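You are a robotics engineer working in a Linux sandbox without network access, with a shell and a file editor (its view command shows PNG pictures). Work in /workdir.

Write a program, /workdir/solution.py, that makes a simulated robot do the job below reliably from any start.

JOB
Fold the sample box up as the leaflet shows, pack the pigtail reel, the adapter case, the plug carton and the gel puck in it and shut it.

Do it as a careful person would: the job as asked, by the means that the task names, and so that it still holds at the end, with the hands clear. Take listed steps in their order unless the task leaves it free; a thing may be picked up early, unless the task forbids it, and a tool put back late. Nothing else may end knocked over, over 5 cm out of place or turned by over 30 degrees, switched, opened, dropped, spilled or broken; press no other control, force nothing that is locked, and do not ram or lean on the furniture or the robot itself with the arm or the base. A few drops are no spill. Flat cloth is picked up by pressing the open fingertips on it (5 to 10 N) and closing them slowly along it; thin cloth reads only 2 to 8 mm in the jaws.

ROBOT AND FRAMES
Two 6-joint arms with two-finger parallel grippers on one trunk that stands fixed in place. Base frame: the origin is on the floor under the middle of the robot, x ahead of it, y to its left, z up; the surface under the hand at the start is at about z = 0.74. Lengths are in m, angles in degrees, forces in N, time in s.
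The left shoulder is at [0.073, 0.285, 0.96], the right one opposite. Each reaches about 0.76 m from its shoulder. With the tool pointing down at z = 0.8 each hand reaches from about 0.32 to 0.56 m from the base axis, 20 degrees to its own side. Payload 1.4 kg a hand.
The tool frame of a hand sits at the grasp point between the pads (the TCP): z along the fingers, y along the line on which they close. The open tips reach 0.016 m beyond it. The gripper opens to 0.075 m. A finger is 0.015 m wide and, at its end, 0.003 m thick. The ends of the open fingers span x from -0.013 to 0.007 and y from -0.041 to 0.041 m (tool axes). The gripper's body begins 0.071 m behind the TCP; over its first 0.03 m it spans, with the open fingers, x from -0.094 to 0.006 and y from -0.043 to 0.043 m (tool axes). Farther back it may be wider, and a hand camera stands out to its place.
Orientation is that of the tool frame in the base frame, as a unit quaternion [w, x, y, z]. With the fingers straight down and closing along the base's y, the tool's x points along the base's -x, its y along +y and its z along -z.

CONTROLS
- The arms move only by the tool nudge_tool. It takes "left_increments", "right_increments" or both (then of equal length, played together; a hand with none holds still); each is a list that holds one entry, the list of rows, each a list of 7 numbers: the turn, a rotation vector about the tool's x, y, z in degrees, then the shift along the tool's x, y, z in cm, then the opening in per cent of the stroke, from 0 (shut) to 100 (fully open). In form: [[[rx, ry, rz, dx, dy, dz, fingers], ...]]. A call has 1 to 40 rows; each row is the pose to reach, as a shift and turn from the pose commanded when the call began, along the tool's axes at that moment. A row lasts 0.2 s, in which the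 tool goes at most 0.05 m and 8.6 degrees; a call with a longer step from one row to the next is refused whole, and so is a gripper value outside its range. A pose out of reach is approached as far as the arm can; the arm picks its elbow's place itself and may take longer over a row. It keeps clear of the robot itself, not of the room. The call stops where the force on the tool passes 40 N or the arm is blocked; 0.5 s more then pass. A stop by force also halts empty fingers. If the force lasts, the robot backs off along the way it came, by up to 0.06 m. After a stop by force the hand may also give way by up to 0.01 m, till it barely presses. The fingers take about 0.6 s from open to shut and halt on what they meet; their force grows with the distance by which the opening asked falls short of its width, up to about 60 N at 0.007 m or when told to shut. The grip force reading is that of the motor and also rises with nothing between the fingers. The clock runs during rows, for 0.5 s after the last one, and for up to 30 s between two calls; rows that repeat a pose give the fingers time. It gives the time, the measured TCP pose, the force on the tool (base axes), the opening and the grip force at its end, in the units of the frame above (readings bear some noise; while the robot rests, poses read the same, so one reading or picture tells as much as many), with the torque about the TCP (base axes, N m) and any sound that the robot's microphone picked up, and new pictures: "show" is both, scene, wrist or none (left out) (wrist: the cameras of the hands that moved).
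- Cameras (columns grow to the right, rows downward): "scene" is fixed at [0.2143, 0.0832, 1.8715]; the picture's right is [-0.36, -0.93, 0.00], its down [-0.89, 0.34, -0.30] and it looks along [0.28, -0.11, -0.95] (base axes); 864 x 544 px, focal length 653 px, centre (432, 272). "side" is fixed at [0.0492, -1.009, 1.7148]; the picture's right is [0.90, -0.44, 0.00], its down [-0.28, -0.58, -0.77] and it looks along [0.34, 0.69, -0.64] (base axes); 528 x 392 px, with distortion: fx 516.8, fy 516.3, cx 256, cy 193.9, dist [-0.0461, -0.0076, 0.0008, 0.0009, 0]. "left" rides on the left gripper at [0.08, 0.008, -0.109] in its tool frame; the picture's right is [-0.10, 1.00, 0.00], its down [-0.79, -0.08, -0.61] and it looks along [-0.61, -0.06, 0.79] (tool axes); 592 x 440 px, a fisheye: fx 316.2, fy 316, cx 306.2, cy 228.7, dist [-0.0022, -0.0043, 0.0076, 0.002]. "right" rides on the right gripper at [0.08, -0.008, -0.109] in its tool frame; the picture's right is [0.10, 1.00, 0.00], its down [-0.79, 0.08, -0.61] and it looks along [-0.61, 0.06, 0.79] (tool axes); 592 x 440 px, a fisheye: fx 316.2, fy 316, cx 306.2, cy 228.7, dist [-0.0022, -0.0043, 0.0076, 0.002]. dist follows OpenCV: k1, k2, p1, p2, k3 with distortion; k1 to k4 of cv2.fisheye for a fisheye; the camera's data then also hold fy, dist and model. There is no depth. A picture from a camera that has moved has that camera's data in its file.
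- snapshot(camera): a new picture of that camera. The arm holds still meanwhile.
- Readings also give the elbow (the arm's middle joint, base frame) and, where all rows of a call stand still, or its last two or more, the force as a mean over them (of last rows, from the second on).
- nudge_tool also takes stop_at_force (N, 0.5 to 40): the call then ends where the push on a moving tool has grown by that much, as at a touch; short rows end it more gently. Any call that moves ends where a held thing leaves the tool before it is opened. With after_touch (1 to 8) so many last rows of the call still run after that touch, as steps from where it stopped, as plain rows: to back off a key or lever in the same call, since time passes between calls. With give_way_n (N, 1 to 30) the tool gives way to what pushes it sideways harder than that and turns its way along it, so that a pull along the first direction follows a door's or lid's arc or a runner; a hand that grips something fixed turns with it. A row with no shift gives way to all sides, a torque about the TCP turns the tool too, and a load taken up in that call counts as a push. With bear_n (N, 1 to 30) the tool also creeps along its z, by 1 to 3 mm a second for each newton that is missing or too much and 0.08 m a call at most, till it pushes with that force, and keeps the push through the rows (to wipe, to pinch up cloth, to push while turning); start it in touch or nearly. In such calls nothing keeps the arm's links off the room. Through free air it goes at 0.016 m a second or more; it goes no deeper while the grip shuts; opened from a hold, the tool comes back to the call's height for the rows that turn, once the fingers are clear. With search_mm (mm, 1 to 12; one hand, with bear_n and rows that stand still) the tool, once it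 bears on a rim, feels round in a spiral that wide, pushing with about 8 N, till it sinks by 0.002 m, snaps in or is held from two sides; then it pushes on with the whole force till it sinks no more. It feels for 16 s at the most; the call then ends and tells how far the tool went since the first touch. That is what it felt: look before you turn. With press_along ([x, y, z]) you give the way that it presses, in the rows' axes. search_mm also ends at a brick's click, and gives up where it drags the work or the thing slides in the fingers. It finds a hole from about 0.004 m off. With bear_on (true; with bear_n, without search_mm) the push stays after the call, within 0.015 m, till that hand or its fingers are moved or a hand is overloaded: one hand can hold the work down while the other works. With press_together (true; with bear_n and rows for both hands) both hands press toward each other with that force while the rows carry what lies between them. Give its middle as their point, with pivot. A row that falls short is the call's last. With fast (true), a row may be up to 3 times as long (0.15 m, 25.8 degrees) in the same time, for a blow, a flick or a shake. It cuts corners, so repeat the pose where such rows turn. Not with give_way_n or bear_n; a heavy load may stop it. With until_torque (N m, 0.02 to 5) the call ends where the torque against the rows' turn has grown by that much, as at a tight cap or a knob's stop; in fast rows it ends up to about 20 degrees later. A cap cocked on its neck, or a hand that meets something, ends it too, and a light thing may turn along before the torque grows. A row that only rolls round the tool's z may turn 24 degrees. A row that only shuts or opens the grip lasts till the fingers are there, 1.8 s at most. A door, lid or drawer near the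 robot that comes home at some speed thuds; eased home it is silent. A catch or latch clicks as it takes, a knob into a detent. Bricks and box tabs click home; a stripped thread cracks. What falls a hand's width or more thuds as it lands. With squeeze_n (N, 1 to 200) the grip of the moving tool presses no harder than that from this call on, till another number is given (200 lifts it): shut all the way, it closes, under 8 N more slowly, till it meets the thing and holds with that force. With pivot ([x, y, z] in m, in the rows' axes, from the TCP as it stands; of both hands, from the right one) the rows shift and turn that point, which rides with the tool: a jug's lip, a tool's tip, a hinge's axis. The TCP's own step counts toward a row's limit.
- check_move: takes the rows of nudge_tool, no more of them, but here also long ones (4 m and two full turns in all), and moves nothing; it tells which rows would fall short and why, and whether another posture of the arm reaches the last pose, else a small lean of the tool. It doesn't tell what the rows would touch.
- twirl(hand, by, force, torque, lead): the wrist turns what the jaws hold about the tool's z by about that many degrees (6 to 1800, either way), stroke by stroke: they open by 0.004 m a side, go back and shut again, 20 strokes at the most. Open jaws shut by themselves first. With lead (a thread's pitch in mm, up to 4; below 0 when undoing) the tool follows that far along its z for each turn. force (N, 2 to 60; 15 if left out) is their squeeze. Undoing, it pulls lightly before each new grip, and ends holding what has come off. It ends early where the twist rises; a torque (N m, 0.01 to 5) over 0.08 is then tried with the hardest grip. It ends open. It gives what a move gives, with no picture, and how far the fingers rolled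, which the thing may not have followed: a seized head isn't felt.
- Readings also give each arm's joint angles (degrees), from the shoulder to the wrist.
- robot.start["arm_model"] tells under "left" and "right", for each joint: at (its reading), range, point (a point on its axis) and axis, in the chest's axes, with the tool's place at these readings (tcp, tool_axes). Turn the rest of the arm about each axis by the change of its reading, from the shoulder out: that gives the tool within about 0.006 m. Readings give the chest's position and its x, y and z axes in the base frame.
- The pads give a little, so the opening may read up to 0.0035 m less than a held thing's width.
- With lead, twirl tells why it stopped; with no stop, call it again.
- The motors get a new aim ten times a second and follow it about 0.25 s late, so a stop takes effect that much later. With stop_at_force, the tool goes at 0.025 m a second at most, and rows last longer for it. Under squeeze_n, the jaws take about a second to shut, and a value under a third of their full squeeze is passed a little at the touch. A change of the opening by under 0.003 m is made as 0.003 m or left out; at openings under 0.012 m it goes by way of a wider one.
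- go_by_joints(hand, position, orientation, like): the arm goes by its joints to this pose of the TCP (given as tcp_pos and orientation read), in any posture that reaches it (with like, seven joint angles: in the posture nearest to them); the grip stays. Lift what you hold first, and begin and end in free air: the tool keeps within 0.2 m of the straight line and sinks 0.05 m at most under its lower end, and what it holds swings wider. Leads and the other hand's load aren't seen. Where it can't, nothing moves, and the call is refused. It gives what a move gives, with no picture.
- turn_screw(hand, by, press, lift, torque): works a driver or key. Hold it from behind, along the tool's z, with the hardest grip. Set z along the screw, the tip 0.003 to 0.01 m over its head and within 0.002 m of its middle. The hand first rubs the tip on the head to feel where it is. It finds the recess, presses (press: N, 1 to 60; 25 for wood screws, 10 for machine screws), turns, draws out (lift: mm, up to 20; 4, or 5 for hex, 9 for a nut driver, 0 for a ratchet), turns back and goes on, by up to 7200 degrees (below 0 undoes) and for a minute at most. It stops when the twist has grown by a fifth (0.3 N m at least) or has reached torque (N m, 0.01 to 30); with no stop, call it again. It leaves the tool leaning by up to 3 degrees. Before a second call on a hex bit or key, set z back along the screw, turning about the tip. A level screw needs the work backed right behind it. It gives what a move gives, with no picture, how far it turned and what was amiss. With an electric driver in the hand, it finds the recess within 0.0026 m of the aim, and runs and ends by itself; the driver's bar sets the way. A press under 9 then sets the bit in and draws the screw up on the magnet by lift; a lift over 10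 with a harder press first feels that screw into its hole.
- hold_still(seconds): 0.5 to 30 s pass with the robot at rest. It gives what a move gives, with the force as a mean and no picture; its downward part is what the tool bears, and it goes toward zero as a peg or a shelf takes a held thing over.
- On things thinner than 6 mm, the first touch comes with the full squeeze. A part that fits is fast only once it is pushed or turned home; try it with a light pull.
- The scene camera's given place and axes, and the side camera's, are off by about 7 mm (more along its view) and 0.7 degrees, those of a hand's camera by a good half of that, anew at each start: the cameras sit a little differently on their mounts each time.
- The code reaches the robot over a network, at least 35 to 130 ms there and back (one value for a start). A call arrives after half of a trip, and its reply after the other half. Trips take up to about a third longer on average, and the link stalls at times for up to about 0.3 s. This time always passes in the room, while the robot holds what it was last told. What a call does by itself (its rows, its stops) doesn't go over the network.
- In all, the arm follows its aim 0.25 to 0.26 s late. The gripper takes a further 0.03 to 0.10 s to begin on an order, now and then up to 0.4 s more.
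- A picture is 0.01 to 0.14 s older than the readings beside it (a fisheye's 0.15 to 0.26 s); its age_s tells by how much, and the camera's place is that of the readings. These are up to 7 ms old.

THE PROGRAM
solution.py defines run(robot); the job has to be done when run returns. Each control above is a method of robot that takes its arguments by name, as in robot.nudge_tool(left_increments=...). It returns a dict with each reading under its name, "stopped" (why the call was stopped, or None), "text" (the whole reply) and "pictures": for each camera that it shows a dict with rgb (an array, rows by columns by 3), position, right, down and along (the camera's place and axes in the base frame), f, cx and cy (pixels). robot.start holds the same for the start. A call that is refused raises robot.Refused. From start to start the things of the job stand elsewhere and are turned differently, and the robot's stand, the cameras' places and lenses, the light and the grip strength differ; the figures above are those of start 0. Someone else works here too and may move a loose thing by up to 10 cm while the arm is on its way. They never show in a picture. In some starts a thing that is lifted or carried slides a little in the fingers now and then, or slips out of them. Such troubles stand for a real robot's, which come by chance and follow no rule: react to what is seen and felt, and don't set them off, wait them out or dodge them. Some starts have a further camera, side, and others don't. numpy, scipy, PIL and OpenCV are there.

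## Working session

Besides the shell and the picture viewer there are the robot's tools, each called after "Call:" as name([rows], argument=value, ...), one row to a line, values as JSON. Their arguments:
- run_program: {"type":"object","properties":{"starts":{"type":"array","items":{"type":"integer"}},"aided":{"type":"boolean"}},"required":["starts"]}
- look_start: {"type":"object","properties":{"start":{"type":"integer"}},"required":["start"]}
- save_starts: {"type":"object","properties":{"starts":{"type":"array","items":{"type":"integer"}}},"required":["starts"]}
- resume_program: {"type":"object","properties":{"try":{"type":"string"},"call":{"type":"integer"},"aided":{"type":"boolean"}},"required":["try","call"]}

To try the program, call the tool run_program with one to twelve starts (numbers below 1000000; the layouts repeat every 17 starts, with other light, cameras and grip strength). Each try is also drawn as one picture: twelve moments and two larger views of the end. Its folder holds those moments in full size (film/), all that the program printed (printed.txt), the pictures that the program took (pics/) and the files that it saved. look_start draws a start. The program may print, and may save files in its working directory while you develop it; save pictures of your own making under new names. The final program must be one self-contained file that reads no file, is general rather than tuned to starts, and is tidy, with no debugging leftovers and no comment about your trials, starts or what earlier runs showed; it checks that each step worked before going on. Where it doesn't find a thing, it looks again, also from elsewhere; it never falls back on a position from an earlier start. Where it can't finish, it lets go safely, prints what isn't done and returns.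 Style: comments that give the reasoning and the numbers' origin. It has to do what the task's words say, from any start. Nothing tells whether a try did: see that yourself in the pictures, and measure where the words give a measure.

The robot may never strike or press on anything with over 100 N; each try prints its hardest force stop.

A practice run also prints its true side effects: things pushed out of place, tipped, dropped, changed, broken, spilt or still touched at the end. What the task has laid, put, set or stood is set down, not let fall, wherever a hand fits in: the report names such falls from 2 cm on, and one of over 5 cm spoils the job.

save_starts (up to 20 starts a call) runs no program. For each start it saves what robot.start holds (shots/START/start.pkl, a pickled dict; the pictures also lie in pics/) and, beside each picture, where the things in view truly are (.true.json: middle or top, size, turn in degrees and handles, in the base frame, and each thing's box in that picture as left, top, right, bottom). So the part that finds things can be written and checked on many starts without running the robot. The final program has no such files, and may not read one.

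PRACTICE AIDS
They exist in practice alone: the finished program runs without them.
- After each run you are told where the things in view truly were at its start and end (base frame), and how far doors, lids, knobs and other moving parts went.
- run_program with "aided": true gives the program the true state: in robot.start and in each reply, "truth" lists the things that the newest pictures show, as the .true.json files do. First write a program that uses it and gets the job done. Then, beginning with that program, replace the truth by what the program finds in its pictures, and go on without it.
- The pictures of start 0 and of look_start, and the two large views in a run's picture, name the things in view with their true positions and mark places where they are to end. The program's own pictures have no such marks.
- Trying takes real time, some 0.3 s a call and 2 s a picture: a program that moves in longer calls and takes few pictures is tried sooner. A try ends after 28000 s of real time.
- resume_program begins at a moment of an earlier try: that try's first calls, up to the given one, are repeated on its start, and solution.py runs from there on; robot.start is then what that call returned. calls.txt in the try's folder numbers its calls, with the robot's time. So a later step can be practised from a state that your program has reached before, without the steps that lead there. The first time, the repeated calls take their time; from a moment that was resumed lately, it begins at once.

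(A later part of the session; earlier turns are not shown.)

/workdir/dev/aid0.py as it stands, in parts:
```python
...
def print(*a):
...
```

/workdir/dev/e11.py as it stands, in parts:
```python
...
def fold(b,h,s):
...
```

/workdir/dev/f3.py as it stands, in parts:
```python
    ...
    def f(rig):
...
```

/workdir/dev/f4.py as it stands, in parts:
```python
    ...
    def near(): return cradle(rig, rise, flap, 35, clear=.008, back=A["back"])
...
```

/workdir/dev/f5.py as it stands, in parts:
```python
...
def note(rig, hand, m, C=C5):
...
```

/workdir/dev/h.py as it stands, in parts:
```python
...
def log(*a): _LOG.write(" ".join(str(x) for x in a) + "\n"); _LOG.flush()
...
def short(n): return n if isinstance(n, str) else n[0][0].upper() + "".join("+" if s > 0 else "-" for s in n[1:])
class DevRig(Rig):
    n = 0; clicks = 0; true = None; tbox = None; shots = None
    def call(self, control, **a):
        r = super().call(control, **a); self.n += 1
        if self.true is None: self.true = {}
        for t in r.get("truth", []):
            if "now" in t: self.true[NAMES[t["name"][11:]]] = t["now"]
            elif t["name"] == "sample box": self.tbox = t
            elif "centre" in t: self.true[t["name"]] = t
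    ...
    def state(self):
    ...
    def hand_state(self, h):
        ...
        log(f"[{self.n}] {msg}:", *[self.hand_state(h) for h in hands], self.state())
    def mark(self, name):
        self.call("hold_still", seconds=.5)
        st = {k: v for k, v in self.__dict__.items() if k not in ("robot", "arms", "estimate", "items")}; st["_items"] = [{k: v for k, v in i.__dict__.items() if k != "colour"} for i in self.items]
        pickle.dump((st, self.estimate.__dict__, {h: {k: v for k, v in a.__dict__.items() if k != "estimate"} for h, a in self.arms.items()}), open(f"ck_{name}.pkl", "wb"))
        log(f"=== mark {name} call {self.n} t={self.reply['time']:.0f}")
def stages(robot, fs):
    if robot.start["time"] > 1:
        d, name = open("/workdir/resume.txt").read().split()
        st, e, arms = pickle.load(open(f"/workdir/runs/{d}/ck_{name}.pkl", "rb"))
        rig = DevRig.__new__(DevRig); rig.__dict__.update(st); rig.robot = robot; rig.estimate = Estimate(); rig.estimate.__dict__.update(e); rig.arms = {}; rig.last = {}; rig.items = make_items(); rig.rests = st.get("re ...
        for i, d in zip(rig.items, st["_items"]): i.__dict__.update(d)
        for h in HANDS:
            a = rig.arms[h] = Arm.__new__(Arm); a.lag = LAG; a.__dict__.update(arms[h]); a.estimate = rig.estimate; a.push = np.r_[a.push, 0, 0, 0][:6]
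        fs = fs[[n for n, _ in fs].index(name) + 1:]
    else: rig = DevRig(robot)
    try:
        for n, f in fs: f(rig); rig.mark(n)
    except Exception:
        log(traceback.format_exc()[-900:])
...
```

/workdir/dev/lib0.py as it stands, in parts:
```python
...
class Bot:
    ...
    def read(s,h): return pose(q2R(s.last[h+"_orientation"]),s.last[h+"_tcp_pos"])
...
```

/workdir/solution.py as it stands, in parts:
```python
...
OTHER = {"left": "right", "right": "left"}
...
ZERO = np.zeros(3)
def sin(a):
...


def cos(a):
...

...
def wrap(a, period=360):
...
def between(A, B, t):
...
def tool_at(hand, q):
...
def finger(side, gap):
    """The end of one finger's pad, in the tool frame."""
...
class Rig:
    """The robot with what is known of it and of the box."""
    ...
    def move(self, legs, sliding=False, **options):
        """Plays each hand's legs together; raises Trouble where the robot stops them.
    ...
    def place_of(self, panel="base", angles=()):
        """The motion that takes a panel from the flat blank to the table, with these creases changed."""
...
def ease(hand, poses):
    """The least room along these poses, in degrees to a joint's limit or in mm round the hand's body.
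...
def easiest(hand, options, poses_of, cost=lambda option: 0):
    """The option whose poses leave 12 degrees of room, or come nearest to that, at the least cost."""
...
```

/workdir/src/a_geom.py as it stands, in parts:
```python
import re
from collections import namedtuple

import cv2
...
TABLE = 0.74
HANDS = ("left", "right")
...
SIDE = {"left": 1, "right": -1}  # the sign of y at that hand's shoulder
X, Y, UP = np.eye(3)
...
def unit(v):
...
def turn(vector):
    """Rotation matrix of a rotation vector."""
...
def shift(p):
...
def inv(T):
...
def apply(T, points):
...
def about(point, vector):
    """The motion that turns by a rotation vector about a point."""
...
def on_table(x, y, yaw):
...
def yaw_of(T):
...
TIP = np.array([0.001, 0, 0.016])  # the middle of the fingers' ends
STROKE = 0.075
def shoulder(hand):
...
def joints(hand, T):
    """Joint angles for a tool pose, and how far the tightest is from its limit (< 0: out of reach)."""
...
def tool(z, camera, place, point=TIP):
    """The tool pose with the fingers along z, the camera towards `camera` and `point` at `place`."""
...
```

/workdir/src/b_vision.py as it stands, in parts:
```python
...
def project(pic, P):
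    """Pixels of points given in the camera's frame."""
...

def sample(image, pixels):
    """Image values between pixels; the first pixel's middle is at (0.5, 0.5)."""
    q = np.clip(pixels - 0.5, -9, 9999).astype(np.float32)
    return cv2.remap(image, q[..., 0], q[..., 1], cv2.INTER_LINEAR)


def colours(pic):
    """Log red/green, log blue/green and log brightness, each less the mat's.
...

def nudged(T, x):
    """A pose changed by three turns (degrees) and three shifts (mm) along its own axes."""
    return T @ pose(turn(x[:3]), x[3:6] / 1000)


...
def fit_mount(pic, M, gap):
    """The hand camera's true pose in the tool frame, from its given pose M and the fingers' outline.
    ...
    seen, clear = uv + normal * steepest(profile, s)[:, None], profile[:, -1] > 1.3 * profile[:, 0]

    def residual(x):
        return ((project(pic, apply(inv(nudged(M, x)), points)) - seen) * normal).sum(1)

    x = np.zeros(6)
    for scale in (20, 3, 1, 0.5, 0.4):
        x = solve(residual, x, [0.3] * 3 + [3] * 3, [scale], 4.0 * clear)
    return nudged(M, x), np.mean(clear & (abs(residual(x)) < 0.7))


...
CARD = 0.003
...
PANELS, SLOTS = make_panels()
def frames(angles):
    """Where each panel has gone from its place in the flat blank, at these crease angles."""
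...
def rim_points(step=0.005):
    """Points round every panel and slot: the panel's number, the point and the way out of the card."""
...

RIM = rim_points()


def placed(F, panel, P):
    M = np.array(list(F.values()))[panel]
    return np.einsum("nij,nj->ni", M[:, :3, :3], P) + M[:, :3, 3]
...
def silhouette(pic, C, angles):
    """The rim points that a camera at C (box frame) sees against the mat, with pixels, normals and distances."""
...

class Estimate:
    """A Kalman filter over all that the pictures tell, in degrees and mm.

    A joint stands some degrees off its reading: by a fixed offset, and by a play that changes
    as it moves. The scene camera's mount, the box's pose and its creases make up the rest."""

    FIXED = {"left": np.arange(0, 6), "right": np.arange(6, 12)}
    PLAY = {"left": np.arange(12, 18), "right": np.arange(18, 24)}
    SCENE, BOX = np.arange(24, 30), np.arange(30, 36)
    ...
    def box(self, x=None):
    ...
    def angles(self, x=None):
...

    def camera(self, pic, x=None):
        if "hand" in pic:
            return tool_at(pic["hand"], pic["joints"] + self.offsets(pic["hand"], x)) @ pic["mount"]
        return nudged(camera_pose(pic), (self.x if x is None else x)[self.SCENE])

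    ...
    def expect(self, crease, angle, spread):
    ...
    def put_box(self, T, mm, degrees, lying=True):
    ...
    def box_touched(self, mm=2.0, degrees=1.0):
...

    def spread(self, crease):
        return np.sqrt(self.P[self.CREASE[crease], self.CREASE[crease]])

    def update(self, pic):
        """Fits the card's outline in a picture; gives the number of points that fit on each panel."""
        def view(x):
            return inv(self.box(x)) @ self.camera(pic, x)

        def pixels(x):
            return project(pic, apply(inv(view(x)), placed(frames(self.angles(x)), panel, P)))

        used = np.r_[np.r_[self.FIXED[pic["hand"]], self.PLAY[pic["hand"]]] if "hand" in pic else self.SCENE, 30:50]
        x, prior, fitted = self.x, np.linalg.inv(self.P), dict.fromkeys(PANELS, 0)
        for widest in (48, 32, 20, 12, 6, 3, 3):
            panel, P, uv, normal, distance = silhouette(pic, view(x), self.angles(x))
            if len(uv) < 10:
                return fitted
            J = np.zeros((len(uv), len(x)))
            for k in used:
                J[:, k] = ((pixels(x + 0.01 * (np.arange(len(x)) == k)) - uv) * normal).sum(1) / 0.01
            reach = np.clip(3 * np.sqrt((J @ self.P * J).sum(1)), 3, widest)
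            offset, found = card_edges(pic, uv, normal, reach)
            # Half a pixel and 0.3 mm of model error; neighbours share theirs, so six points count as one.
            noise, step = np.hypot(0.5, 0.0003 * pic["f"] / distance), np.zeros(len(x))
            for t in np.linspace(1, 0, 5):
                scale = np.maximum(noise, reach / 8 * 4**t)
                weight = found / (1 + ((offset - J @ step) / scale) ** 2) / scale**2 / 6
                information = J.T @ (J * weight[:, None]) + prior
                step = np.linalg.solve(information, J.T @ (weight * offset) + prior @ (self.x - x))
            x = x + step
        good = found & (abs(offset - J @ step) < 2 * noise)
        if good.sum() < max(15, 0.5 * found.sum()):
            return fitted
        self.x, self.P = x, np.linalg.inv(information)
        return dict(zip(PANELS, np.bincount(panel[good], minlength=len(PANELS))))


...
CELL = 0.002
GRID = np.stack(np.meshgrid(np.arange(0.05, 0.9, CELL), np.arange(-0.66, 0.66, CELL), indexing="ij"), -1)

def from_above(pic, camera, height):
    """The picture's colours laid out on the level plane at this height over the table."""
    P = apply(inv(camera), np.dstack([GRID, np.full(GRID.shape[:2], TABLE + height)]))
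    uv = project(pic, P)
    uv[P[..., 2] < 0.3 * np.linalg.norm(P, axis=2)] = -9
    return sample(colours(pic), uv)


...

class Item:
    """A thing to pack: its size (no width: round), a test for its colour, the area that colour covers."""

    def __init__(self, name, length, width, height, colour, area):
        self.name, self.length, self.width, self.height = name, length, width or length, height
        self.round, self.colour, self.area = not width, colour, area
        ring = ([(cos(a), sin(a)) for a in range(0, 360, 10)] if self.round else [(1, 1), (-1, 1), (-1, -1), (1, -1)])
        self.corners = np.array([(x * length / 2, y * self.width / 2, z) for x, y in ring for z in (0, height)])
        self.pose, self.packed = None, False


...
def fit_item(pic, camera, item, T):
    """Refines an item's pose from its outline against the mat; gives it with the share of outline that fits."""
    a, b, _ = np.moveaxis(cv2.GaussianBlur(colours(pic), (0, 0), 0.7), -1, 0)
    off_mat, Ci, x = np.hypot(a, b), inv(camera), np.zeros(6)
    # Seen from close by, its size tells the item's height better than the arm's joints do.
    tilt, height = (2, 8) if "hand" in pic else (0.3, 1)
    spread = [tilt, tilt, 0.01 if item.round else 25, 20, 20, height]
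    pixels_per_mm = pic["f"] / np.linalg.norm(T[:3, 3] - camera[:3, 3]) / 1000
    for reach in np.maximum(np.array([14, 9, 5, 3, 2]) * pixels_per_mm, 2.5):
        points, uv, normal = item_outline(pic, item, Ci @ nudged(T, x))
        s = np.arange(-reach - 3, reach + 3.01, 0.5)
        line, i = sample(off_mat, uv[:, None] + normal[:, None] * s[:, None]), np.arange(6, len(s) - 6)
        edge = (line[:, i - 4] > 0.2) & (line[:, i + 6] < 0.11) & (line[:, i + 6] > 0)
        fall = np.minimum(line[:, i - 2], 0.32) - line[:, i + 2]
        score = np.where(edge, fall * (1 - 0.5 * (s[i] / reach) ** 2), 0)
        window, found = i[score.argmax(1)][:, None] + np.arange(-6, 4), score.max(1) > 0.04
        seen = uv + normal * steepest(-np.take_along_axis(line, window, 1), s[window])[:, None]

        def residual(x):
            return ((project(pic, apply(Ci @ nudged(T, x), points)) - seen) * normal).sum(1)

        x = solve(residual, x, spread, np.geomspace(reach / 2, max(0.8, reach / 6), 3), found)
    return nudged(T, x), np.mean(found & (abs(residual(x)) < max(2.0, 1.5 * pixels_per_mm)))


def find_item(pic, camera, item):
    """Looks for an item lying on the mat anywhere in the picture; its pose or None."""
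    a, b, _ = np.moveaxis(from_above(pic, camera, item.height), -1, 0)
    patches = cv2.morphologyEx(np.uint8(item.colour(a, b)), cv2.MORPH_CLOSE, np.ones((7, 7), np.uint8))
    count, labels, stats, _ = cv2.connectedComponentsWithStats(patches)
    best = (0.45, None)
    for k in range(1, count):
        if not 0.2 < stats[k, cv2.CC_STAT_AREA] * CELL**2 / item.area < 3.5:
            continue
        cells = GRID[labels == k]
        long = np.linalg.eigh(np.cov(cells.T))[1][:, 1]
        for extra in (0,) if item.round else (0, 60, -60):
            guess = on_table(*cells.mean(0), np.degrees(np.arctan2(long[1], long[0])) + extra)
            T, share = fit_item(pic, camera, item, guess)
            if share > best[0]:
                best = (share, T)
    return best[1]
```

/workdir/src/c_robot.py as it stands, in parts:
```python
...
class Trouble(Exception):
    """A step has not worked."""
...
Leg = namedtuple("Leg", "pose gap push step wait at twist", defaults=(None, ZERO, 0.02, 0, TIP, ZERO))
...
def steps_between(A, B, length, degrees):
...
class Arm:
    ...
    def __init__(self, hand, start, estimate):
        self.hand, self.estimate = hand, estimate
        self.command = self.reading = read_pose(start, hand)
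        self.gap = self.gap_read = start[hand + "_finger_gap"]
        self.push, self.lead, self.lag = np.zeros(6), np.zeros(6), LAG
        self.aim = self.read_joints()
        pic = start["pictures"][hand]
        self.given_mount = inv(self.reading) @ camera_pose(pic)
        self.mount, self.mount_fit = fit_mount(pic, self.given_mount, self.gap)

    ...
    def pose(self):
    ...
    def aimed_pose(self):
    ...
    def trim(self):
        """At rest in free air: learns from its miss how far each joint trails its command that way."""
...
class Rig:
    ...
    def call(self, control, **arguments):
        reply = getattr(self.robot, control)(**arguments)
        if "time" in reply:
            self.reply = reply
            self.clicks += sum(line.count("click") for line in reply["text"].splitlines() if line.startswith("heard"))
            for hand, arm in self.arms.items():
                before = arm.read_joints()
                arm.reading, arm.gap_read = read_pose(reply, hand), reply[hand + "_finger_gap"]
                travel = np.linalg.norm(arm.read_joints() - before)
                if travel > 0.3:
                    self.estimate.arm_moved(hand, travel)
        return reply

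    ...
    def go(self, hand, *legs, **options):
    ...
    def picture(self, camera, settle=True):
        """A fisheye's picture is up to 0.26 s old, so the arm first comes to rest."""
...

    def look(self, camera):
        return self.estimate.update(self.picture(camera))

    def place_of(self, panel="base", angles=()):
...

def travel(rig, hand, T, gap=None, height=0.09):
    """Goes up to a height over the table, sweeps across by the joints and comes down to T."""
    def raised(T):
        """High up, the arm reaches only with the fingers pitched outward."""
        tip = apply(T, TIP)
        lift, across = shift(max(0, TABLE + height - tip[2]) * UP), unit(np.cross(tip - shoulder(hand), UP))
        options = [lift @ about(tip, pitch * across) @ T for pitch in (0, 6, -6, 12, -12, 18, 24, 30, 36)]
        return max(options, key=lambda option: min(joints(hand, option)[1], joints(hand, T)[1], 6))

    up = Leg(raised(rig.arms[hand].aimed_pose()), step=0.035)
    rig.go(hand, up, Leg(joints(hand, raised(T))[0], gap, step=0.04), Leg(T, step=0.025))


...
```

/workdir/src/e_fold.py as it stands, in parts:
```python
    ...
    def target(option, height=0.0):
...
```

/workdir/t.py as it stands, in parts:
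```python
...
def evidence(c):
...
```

View /workdir/pics/m.png

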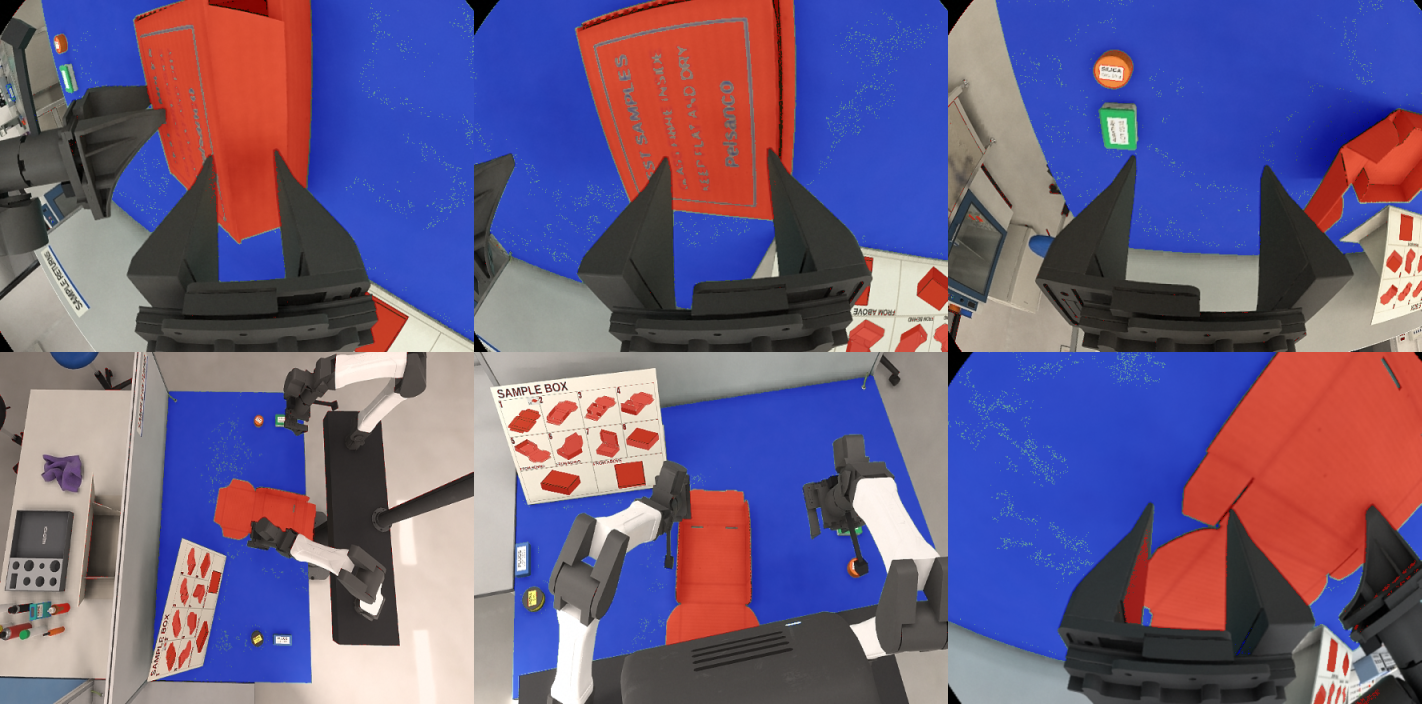

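```bash
cd /workdir && cp -r src src_old && python3 - <<'EOF'
import re
def sub(path, old, new, count=1):
    s = open(path).read(); assert old in s, (path, old); open(path, "w").write(s.replace(old, new, count))
A, B, C = "src/a_geom.py", "src/b_vision.py", "src/c_robot.py"
sub(A, "import re\nfrom collections import namedtuple\n", "import copy\nimport re\nfrom collections import namedtuple\nfrom contextlib import suppress\n")
sub(B, '''def sample(image, pixels):
    """Image values between pixels; the first pixel's middle is at (0.5, 0.5)."""
    q = np.clip(pixels - 0.5, -9, 9999).astype(np.float32)
    return cv2.remap(image, q[..., 0], q[..., 1], cv2.INTER_LINEAR)
''', '''def sample(image, pixels, outside=0):
    """Image values between pixels; the first pixel's middle is at (0.5, 0.5)."""
    q = np.clip(pixels - 0.5, -9, 9999).astype(np.float32)
    return cv2.remap(image, q[..., 0], q[..., 1], cv2.INTER_LINEAR, borderValue=[outside] * 3)
''')
sub(B, '''def nudged(T, x):''', '''def evidence(pic):
    """1 where the picture shows brown card, -1 where it shows the mat, 0 where it shows anything else."""
    if "evidence" not in pic:
        a, b, _ = np.moveaxis(colours(pic), -1, 0)
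        pic["evidence"] = np.float32((a > 0.42) & (a < 0.75) & (b < -0.14) & (b > -0.5)) - (np.hypot(a, b) < 0.12)
    return pic["evidence"]


def nudged(T, x):''')
sub(B, '''RIM = rim_points()
''', '''RIM = rim_points()
# The outlines with their edges cut in four, since a fisheye bends them.
OUTLINES = {name: np.array([(*(a + (b - a) * i / 4), CARD / 2) for a, b in zip(p[3], np.roll(p[3], -1, 0))
                            for i in range(4)]) for name, p in PANELS.items()}
''')
sub(B, '''class Estimate:''', '''def cover(pic, C, angles):
    """How many more pixels of card than of mat lie within the box's outline, for a camera at C (box frame)."""
    mask, Ci = np.zeros(pic["rgb"].shape[:2], np.uint8), inv(C)
    for name, F in frames(angles).items():
        uv = np.clip(project(pic, apply(Ci @ F, OUTLINES[name])) - 0.5, -3000, 3000)
        cv2.fillPoly(mask, [np.int32(8 * uv)], 1, shift=3)
    return evidence(pic)[mask > 0].sum()


class Estimate:''')
sub(B, '''    def camera(self, pic, x=None):''', '''    def rim(self):
        return apply(self.box(), placed(frames(self.angles()), *RIM[:2]))

    def camera(self, pic, x=None):''')
sub(B, '''    def spread(self, crease):
        return np.sqrt(self.P[self.CREASE[crease], self.CREASE[crease]])

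    def update(self, pic):
        """Fits the card's outline in a picture; gives the number of points that fit on each panel."""
        def view(x):
            return inv(self.box(x)) @ self.camera(pic, x)

        def pixels(x):
            return project(pic, apply(inv(view(x)), placed(frames(self.angles(x)), panel, P)))
''', '''    def view(self, pic, x=None):
        return inv(self.box(x)) @ self.camera(pic, x)

    def reconsider(self, pics, options):
        """Takes the option for some creases' angles that the pictures bear out best; a change must be worth
        two pixels a degree, so that a crease which they don't show stays as expected."""
        now, views = self.angles(), [self.view(pic) for pic in pics]

        def score(option):
            change = sum(abs(angle - now[crease]) for crease, angle in option.items())
            return sum(cover(pic, C, {**now, **option}) for pic, C in zip(pics, views)) - 2 * change

        for crease, angle in max([{crease: now[crease] for crease in options[0]}, *options], key=score).items():
            self.expect(crease, angle, 4)

    def agreement(self, pic):
        """How many points of the box's outline have card within and mat beyond, and how many contradict it."""
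        _, _, uv, normal, distance = silhouette(pic, self.view(pic), self.angles())
        if not len(uv):
            return 0, 0
        step = normal * np.maximum(3, 0.004 * pic["f"] / distance)[:, None]
        within, beyond = sample(evidence(pic), np.array([uv - step, uv + step]))
        return np.sum((within > 0) & (beyond < 0)), np.sum((within < 0) | (beyond > 0))

    def explains(self, pic):
        right, wrong = self.agreement(pic)
        return wrong < 0.4 * right + 8

    def update(self, pic):
        """Fits the card's outline in a picture, unless too little of it is found."""
        def pixels(x):
            return project(pic, apply(inv(self.view(pic, x)), placed(frames(self.angles(x)), panel, P)))
''')
sub(B, "x, prior, fitted = self.x, np.linalg.inv(self.P), dict.fromkeys(PANELS, 0)", "x, prior = self.x, np.linalg.inv(self.P)")
sub(B, "silhouette(pic, view(x), self.angles(x))\n            if len(uv) < 10:\n                return fitted", "silhouette(pic, self.view(pic, x), self.angles(x))\n            if len(uv) < 10:\n                return")
sub(B, '''        good = found & (abs(offset - J @ step) < 2 * noise)
        if good.sum() < max(15, 0.5 * found.sum()):
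            return fitted
        self.x, self.P = x, np.linalg.inv(information)
        return dict(zip(PANELS, np.bincount(panel[good], minlength=len(PANELS))))
''', '''        if np.sum(found & (abs(offset - J @ step) < 2 * noise)) >= max(15, 0.5 * found.sum()):
            self.x, self.P = x, np.linalg.inv(information)
''')
s = open(B).read(); i, j = s.index("def from_above"), s.index("class Item:")
open(B, "w").write(s[:i] + '''def table_pixels(pic, camera, height):
    """The picture's pixel for each cell of the level plane at this height over the table."""
    P = apply(inv(camera), np.dstack([GRID, np.full(GRID.shape[:2], TABLE + height)]))
    uv = project(pic, P)
    uv[P[..., 2] < 0.3 * np.linalg.norm(P, axis=2)] = -9
    return uv


def find_mat(pics, cameras):
    """The mat's outline, as far as these pictures show it."""
    seen = np.any([sample(evidence(pic), table_pixels(pic, camera, 0)) < 0 for pic, camera in zip(pics, cameras)], 0)
    _, labels, stats, _ = cv2.connectedComponentsWithStats(cv2.erode(np.uint8(seen), np.ones((3, 3), np.uint8)))
    large = 1 + np.flatnonzero(stats[1:, cv2.CC_STAT_AREA] * CELL**2 > 0.01)
    return cv2.convexHull(np.float32(GRID[np.isin(labels, large)]))


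def find_box(pic, camera, angles, near=None):
    """The box's rough pose from a picture that shows most of it, or None. The box may be known to be near a pose."""
    seen = np.pad(sample(evidence(pic), table_pixels(pic, camera, 0))[::2, ::2], 80)
    middle = np.array([0.42, 0, TABLE]) if near is None else near[:3, 3]
    far = np.maximum(0, np.linalg.norm(GRID[::2, ::2] - middle[:2], axis=2) - 0.15) * (near is not None)
    eye, best = camera[:3, 3] - middle, (0.35, None)
    for yaw in np.arange(-180, 180, 4) if near is None else yaw_of(near) + np.arange(-60, 61, 4):
        stamp = np.zeros((161, 161), np.float32)
        for name, F in frames(angles).items():
            P = apply(pose(turn(yaw * UP)) @ F, OUTLINES[name])
            P = eye + (P - eye) * eye[2] / np.maximum(eye[2] - P[:, 2:], 0.01)
            cv2.fillPoly(stamp, [np.int32(P[:, 1::-1] / (2 * CELL) + 80.5)], 1)
        share = cv2.matchTemplate(seen, stamp, cv2.TM_CCORR) / (stamp.sum() + 1)
        _, score, _, (j, i) = cv2.minMaxLoc(share - 4 * far)
        if score > best[0]:
            best = (score, on_table(*GRID[2 * i, 2 * j], yaw))
    return best[1]


''' + s[j:])
sub(B, '''    """Refines an item's pose from its outline against the mat; gives it with the share of outline that fits."""
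    a, b, _ = np.moveaxis(cv2.GaussianBlur(colours(pic), (0, 0), 0.7), -1, 0)
    off_mat, Ci, x = np.hypot(a, b), inv(camera), np.zeros(6)
''', '''    """Refines an item's pose from its outline against mat or card; gives it with the share of outline that fits."""
    c, card = cv2.GaussianBlur(colours(pic), (0, 0), 0.7)[..., :2], evidence(pic) > 0
    grounds = [np.zeros(2)] + [np.median(c[card], 0)] * int(card.sum() > 3000)
    contrast = np.float32(np.min([np.linalg.norm(c - ground, axis=2) for ground in grounds], 0))
    Ci, x = inv(camera), np.zeros(6)
''')
sub(B, "sample(off_mat, uv[:, None] + normal[:, None] * s[:, None]), np.arange(6, len(s) - 6)\n        edge = (line[:, i - 4] > 0.2) & (line[:, i + 6] < 0.11) & (line[:, i + 6] > 0)",
       "sample(contrast, uv[:, None] + normal[:, None] * s[:, None], 9), np.arange(6, len(s) - 6)\n        edge = (line[:, i - 4] > 0.2) & (line[:, i + 6] < 0.11)")
sub(B, '''    """Looks for an item lying on the mat anywhere in the picture; its pose or None."""
    a, b, _ = np.moveaxis(from_above(pic, camera, item.height), -1, 0)''', '''    """Looks for an item lying anywhere in the picture; its pose or None."""
    a, b, _ = np.moveaxis(sample(colours(pic), table_pixels(pic, camera, item.height)), -1, 0)''')

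sub(C, '''        self.mount, self.mount_fit = fit_mount(''', '''        self.mount = fit_mount(''')
sub(B, "    return nudged(M, x), np.mean(clear & (abs(residual(x)) < 0.7))\n", "    return nudged(M, x)\n")
sub(C, '''        reply = getattr(self.robot, control)(**arguments)
''', '''        try:
            reply = getattr(self.robot, control)(**arguments)
        except self.robot.Refused as refusal:
            for arm in self.arms.values():
                arm.command = arm.reading
            raise Trouble(refusal) from refusal
''')
sub(C, '''    def look(self, camera):
        return self.estimate.update(self.picture(camera))
''', '''    def look(self, camera, *doubts):
        """Brings the estimate up to date. Each doubt lists options for creases that may not be as expected."""
        pic = self.picture(camera)
        for options in doubts:
            self.estimate.reconsider([pic], options)
        self.estimate.update(pic)
        return pic

    def angle(self, crease):
        return self.estimate.angles()[crease]
''')
s = open(C).read(); i = s.index("def travel(")
open(C, "w").write(s[:i] + '''def headroom(rig):
    """The height over the table at which the fingertips clear the box."""
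    return max(0.09, rig.estimate.rim()[:, 2].max() - TABLE + 0.04)


def travel(rig, hand, T, gap=None):
    """Goes up, sweeps across by the joints and comes down to T."""
    def raised(T):
        """High up, the arm reaches only with the fingers pitched outward."""
        tip = apply(T, TIP)
        lift, across = shift(max(0, TABLE + headroom(rig) - tip[2]) * UP), unit(np.cross(tip - shoulder(hand), UP))
        options = [lift @ about(tip, pitch * across) @ T for pitch in (0, 6, -6, 12, -12, 18, 24, 30, 36)]
        return max(options, key=lambda option: min(joints(hand, option)[1], joints(hand, T)[1], 6))

    up = Leg(raised(rig.arms[hand].aimed_pose()), step=0.035)
    rig.go(hand, up, Leg(joints(hand, raised(T))[0], gap, step=0.04), Leg(T, step=0.025))


def park(rig, hand):
    """Beside the work and out of the scene camera's way, with the hand's own camera turned a little towards it."""
    R = turn(-18 * SIDE[hand] * UP)
    T = tool(R @ [0.26, 0, -1], -R[:, 0], [0.33, 0.34 * SIDE[hand], TABLE + 0.17])
    if steps_between(rig.arms[hand].aimed_pose(), T, 0.02, 6) > 1:
        travel(rig, hand, T, STROKE)


def home_in(rig, hand, target, within=0.002):
    """Looks and corrects in free air until the fingertips stand at target(), which follows the estimate."""
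    arm = rig.arms[hand]
    for _ in range(3):
        if not rig.estimate.explains(rig.look(hand)):
            raise Trouble("the box isn't as it was last seen")
        if np.linalg.norm(apply(arm.pose(), TIP) - apply(target(), TIP)) < within:
            return
        arm.trim()
        rig.go(hand, Leg(target()))


def let_go(rig, hands=HANDS):
    """Takes the push off the hands, opens them a little and backs each out along its fingers."""
    hands = [hand for hand in hands if rig.arms[hand].pose()[2, 3] < TABLE + headroom(rig) + 0.02]
    for hand in hands:
        arm = rig.arms[hand]
        with suppress(Trouble):
            rig.go(hand, Leg(arm.pose()), Leg(arm.pose(), max(0.03, arm.gap_read + 0.008), wait=2), sliding=True)
    for hand in hands:
        for _ in range(3):
            with suppress(Trouble):
                rig.go(hand, Leg(rig.arms[hand].aimed_pose() @ shift(-0.02 * UP), step=0.01), sliding=True)


def stand_back(rig):
    """Parks the hands; one that the other was in the way of gets a second turn."""
    for hand in 2 * HANDS:
        with suppress(Trouble):
            park(rig, hand)


def views(rig):
    """Pictures from above and from the parked hands, then from each hand at other places, as long as wanted."""
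    stand_back(rig)
    for camera in ("scene", *HANDS):
        yield rig.picture(camera)
    for x, y in ((0.3, 0.42), (0.46, 0.42), (0.44, 0.14), (0.3, 0.12)):
        for hand in HANDS:
            place = np.array([x, y * SIDE[hand], TABLE + 0.2])
            outward = unit((place - shoulder(hand)) * [1, 1, 0])
            with suppress(Trouble):
                travel(rig, hand, tool(0.5 * outward - UP, -outward, place))
                pic = rig.picture(hand)
                park(rig, hand)
                yield pic


def survey(rig, *doubts, known=True):
    """Stands back and finds the box and the creases in doubt afresh; gives the three pictures."""
    def refind(pic):
        T = find_box(pic, estimate.camera(pic), estimate.angles(), estimate.box() if known else None)
        if T is not None:
            estimate.put_box(T, 8, 3)
        return T is not None

    stand_back(rig)
    estimate, pics = rig.estimate, [rig.picture(camera, settle=camera == "left") for camera in ("scene", *HANDS)]
    for _ in range(2):
        if not (refind(pics[0]) or any(map(refind, views(rig)))):
            raise Trouble("the box can't be found")
        # The creases are judged from a closer fit, made on a copy so that no picture counts twice.
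        closer = copy.deepcopy(estimate)
        closer.update(pics[0])
        for options in doubts:
            closer.reconsider(pics, options)
            for crease in options[0]:
                estimate.expect(crease, closer.angles()[crease], 4)
        if closer.explains(pics[0]):
            break
    for pic in pics:
        estimate.update(pic)
    rig.note("survey", pics=pics)
    return pics


def each(crease, low, high):
    return [{crease: angle} for angle in range(low, high + 1, 5)]


def until(rig, what, step, done, *doubts, tries=4):
    """Does a step and looks at the outcome, again and again until it is done."""
    for _ in range(tries):
        if done():
            return
        try:
            step()
        except Trouble as trouble:
            print(f"While {what}: {trouble}.")
            let_go(rig)
        survey(rig, *doubts)
    if not done():
        raise Trouble(f"{what} hasn't worked")
''')
EOF
```

```text
(no output)
```

```bash
cd /workdir && python3 - <<'EOF'
s = open("src/b_vision.py").read()
old = "        self.pose, self.packed = None, False\n"
assert old in s
s = s.replace(old, "        self.pose = None  # where it was last seen or put\n        self.packed = None  # its pose in the box, once it is in there\n")
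open("src/b_vision.py", "w").write(s)
EOF
cat > src/d_items.py <<'EOF'


# ---------------------------------------------------------------- the four items

GENTLE = 8  # N: holds these light things and doesn't dent the carton
# Two rows in the box, with room for the fingers round each item and for the lid's wings and flap at the walls.
PLACES = {"adapter case": (-0.036, -0.026), "pigtail reel": (0.042, -0.025),
          "plug carton": (0.032, 0.034), "gel puck": (-0.042, 0.032)}


def own_hand(item):
    return "left" if item.pose[1, 3] > 0 else "right"


def spot(rig, items):
    """Looks for the items in one view after another, until all are found."""
    for item in items:
        item.pose = None
    for pic in views(rig):
        for item in items:
            if item.pose is None:
                item.pose = find_item(pic, rig.estimate.camera(pic), item)
        if all(item.pose is not None for item in items):
            return
    raise Trouble(" and ".join(f"the {item.name}" for item in items if item.pose is None) + " can't be found")


def obstacles(rig, but):
    """Points on the box and on the other items."""
    others = [apply(item.pose, item.corners) for item in rig.items if item is not but and item.pose is not None]
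    return np.concatenate([rig.estimate.rim(), *others])


def room(points, place):
    return np.linalg.norm(points[:, :2] - place[:2], axis=1).min()


def plan_grasp(rig, hand, item, goal):
    """A grip across the item's width, in its own frame, that suits both where it lies and goal(grip)."""
    def grip(option):
        yaw, lean, tilt = option
        R = turn(yaw * UP) @ turn(lean * Y) @ turn(tilt * X)
        return tool(-R[:, 2], R[:, 0], (0.005 + 0.006 * sin(abs(lean)) + item.width / 2 * sin(abs(tilt))) * UP)

    def cost(option):
        clear = min(room(others, apply(item.pose @ grip(option), finger(s, opening(item)))) for s in (-1, 1))
        return abs(option[1]) / 6 + abs(option[2]) + max(0, 0.025 - clear) * 1000

    def poses(option):
        G = grip(option)
        return [shift(height * UP) @ T for T in (item.pose @ G, goal(G) @ G) for height in (0, 0.055)]

    others = obstacles(rig, item)
    others = others[(others[:, 2] > TABLE + 0.008) | (others[:, 2] == others[:, 2].max())]
    yaws, tilts = (range(0, 360, 30), [0]) if item.round else ((0, 180), (0, -5, 5, -10, 10))
    return grip(easiest(hand, [(y, a, t) for y in yaws for a in range(-48, 49, 6) for t in tilts], poses, cost))


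def opening(item):
    return min(STROKE, item.width + 0.026)


def check_hold(rig, hand, item):
    """The pads give, so the jaws read up to 3.5 mm less than the width."""
    if not -0.006 < rig.arms[hand].gap_read - item.width < 0.004:
        raise Trouble(f"the {item.name} isn't in the jaws")


def pick(rig, hand, item, goal):
    """Takes the item where the hand's camera now sees it; gives the grip in the item's frame."""
    arm, G = rig.arms[hand], plan_grasp(rig, hand, item, goal)
    travel(rig, hand, shift(0.045 * UP) @ item.pose @ G, opening(item))
    for _ in range(5):
        pic = rig.picture(hand)
        T = find_item(pic, rig.estimate.camera(pic), item)
        if T is None:
            raise Trouble(f"the {item.name} is no longer where it was")
        yaw = yaw_of(item.pose) + (0 if item.round else wrap(yaw_of(T) - yaw_of(item.pose), 180))
        before, item.pose = item.pose, pose(turn(yaw * UP), T[:3, 3])
        if np.linalg.norm(before[:3, 3] - T[:3, 3]) > 0.03 or abs(yaw - yaw_of(before)) > 15:
            rig.note(f"{item.name} has moved", hand)
            G = plan_grasp(rig, hand, item, goal)
            travel(rig, hand, shift(0.045 * UP) @ item.pose @ G)
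            continue
        above = shift(0.03 * UP) @ item.pose @ G
        if np.linalg.norm(apply(above, TIP) - apply(arm.pose(), TIP)) < 0.003:
            break
        arm.trim()
        rig.go(hand, Leg(above))
    rig.go(hand, Leg(item.pose @ G, step=0.008), Leg(item.pose @ G, 0, wait=7), squeeze_n=GENTLE)
    check_hold(rig, hand, item)
    return G


def carry(rig, hand, item, G, goal):
    """Takes the held item to a point over goal, as low as the things on the way allow; gives its height there.

    The item and the flared fingers fit into a cone of 45 degrees with a flat end of 0.07 m radius."""
    start, tops, legs = rig.arms[hand].aimed_pose(), obstacles(rig, item), []
    first, last = joints(hand, start)[0], joints(hand, shift(0.03 * UP) @ goal @ G)[0]
    for t in np.linspace(0, 1, 21):
        R = (tool_at(hand, (1 - t) * first + t * last) @ inv(G))[:3, :3]
        foot = (1 - t) * (start @ inv(G))[:3, 3] + t * goal[:3, 3]
        beyond = np.maximum(0, np.linalg.norm(tops[:, :2] - foot[:2], axis=1) - 0.07)
        foot[2] = max(TABLE + 0.016, np.max(tops[:, 2] + 0.014 - beyond))
        legs.append(Leg(pose(R, foot) @ G, step=0.02 if legs else 0.008))
    rig.go(hand, *legs)
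    check_hold(rig, hand, item)
    return foot[2] - goal[2, 3]


def set_down(rig, hand, item, G, goal):
    T = goal @ G
    rig.go(hand, Leg(shift(0.008 * UP) @ T, step=0.012), Leg(T, push=-2 * UP, step=0.005, wait=1))
    check_hold(rig, hand, item)
    rig.go(hand, Leg(T, item.width + 0.01, wait=3), Leg(shift(0.06 * UP) @ T, step=0.012), sliding=True)
    item.pose = goal
    rig.note(f"{item.name} put down", hand)


def is_aside(rig, item):
    x, y = item.pose[:2, 3]
    return abs(y) > 0.39 and 0.28 < x < 0.52


def set_aside(rig, item, mat):
    """Moves an item out of the way of the folding, to a place well on the mat that its hand reaches with ease."""
    hand, others = own_hand(item), obstacles(rig, item)

    def badness(place):
        lack = max(0, 0.065 - room(others, place), 0.06 - cv2.pointPolygonTest(mat, tuple(place), True))
        return 20 * lack + abs(place[0] - 0.36) + 2 * abs(abs(place[1]) - 0.43)

    places = [np.array([x, y * SIDE[hand]]) for x in np.arange(0.3, 0.51, 0.01) for y in np.arange(0.4, 0.481, 0.01)]
    place = min(places, key=badness)

    def goal(G):
        """The item turned so that the hand's camera comes to face the robot."""
        return on_table(*place, 180 - yaw_of(G))

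    G = pick(rig, hand, item, goal)
    carry(rig, hand, item, G, goal(G))
    set_down(rig, hand, item, G, goal(G))


def in_box(rig, item):
    """The item's pose in the box if it lies clear of where the wings and the flap come down, else None."""
    P = inv(rig.estimate.box()) @ item.pose
    x, y, _ = apply(P, item.corners).T
    return P if abs(x).max() < 0.083 and y.min() > -0.064 and y.max() < 0.076 else None


def free_place(rig, item):
    """The item's own place in the box, or a mirror image of it where something else has come to lie there."""
    def footprint(thing, P):
        return cv2.convexHull(np.float32(1000 * apply(P, thing.corners * 1.15)[:, :2]))

    def overlap(P):
        return sum(cv2.intersectConvexConvex(footprint(item, P), footprint(other, other.packed))[0]
                   for other in rig.items if other.packed is not None)

    x, y = PLACES[item.name]
    return min((shift([a * x, b * y, CARD]) for a, b in ((1, 1), (-1, 1), (1, -1), (-1, -1))), key=overlap)


def pack(rig, item):
    hand, place = own_hand(item), free_place(rig, item)
    park(rig, OTHER[hand])

    def in_place(G):
        """Of the turns that look alike, the one that leaves the hand's camera most towards its shoulder."""
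        P = rig.estimate.box() @ place
        turns = [pose(turn(yaw * UP)) for yaw in range(0, 360, 30 if item.round else 180)]
        return place @ max(turns, key=lambda R: (P @ R @ G)[:3, 0] @ (shoulder(hand) - P[:3, 3]))

    G = pick(rig, hand, item, lambda G: rig.estimate.box() @ in_place(G))
    P, origin = in_place(G), item.pose
    height = carry(rig, hand, item, G, rig.estimate.box() @ P)
    try:
        home_in(rig, hand, lambda: shift(height * UP) @ rig.estimate.box() @ P @ G, 0.003)
    except Trouble:
        # The box isn't where it was, so the item goes back to where it came from, well above wherever the box is.
        check_hold(rig, hand, item)
        travel(rig, hand, shift(0.03 * UP) @ origin @ G)
        set_down(rig, hand, item, G, origin)
        raise
    set_down(rig, hand, item, G, rig.estimate.box() @ P)
    item.packed = P


def check_packed(rig, pics):
    """Notes where the pictures show the items. One that they don't show stays where it was put."""
    for item in rig.items:
        found = (find_item(pic, rig.estimate.camera(pic), item) for pic in pics)
        T = next((T for T in found if T is not None), None)
        if T is not None:
            item.pose = T
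            item.packed = in_box(rig, item)
        rig.note(f"{item.name} seen {T is not None} packed {item.packed is not None}", item=item)
EOF
cat > src/e_fold.py <<'EOF'


# ---------------------------------------------------------------- pinching, holding and creasing

SET = 0.59  # a crease that is held bent for some seconds keeps this share of the angle
YIELD = 1.3  # N m per m of crease: the torque at which the card sets, from the wrist's readings
SIDE_OF = {"left": -1, "right": 1}  # the sign of the box's x at each hand's side, with the lid away from the robot

# Where the box is worked on, chosen from the arms' reach and to keep its lid off the leaflet's stand.
LID_AWAY = on_table(0.38, -0.035, -92)
LID_RIGHT = on_table(0.39, 0.03, 180)
LID_RAISED = on_table(0.43, 0.04, 183)
PACKING = on_table(0.41, 0.02, 232)


def spring(panel, angle, rest=0):
    """The torque that holds a crease at this angle. A new one yields at 14 degrees, an old one where it was bent to."""
    _, _, axis, outline = PANELS[panel]
    return YIELD * np.ptp(outline @ axis[:2]) * np.clip((angle - rest) / max(14, rest / SET - rest), 0, 1)


def press(rig, hand, point, force, lean=25):
    """Holds the box down at a point of it with the shut fingers, which lean out of the other hand's way."""
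    def target(option, height=0.0):
        pitch, flip = option
        z = turn(-pitch * Y) @ (-UP * cos(lean) - SIDE[hand] * Y * sin(lean))
        return tool(z, flip * X, apply(rig.estimate.box(), [*point, CARD + 0.001 + height]))

    way = easiest(hand, [(pitch, flip) for pitch in range(-10, 31, 5) for flip in (-1, 1)],
                  lambda o: [target(o), target(o, 0.04)], lambda o: abs(o[0]) / 5)
    park(rig, OTHER[hand])
    travel(rig, hand, target(way, 0.03), 0)
    home_in(rig, hand, lambda: target(way, 0.03), 0.006)
    rig.go(hand, Leg(target(way), step=0.007), Leg(target(way), push=-force * UP))


def let_up(rig, hand):
    rig.go(hand, Leg(rig.arms[hand].aimed_pose()))
    park(rig, hand)


def plan_pinch(hand, places, point, into, leans=range(-40, 41, 5)):
    """The grip on a panel, in the flat blank's frame, that the hand can keep through these places of it.

    The fingertips lie at `point`; the fingers run along `into`, leaning in the card's plane as little as may be."""
    def grip(option):
        z = turn(option[0] * UP) @ into
        return tool(z, option[1] * np.cross(UP, z), np.array([*point, CARD / 2][:3]))

    options = [(lean, flip) for lean in leans for flip in (-1, 1)]
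    return grip(easiest(hand, options, lambda o: [P @ grip(o) for P in places], lambda o: abs(o[0]) / 8))


def check_card(rig, hand):
    """The jaws read about 2 mm on one layer of card and 9 mm on the rolled front wall."""
    if not 0.0008 < rig.arms[hand].gap_read < 0.013:
        raise Trouble(f"the {hand} hand hasn't got the card")


def shut_on_card(rig, hand, leg):
    rig.go(hand, leg._replace(gap=0, wait=5), squeeze_n=200)
    rig.note("pinched", hand)
    check_card(rig, hand)


def pinch(rig, hand, panel, G, depth, gap=0.04, ahead=0):
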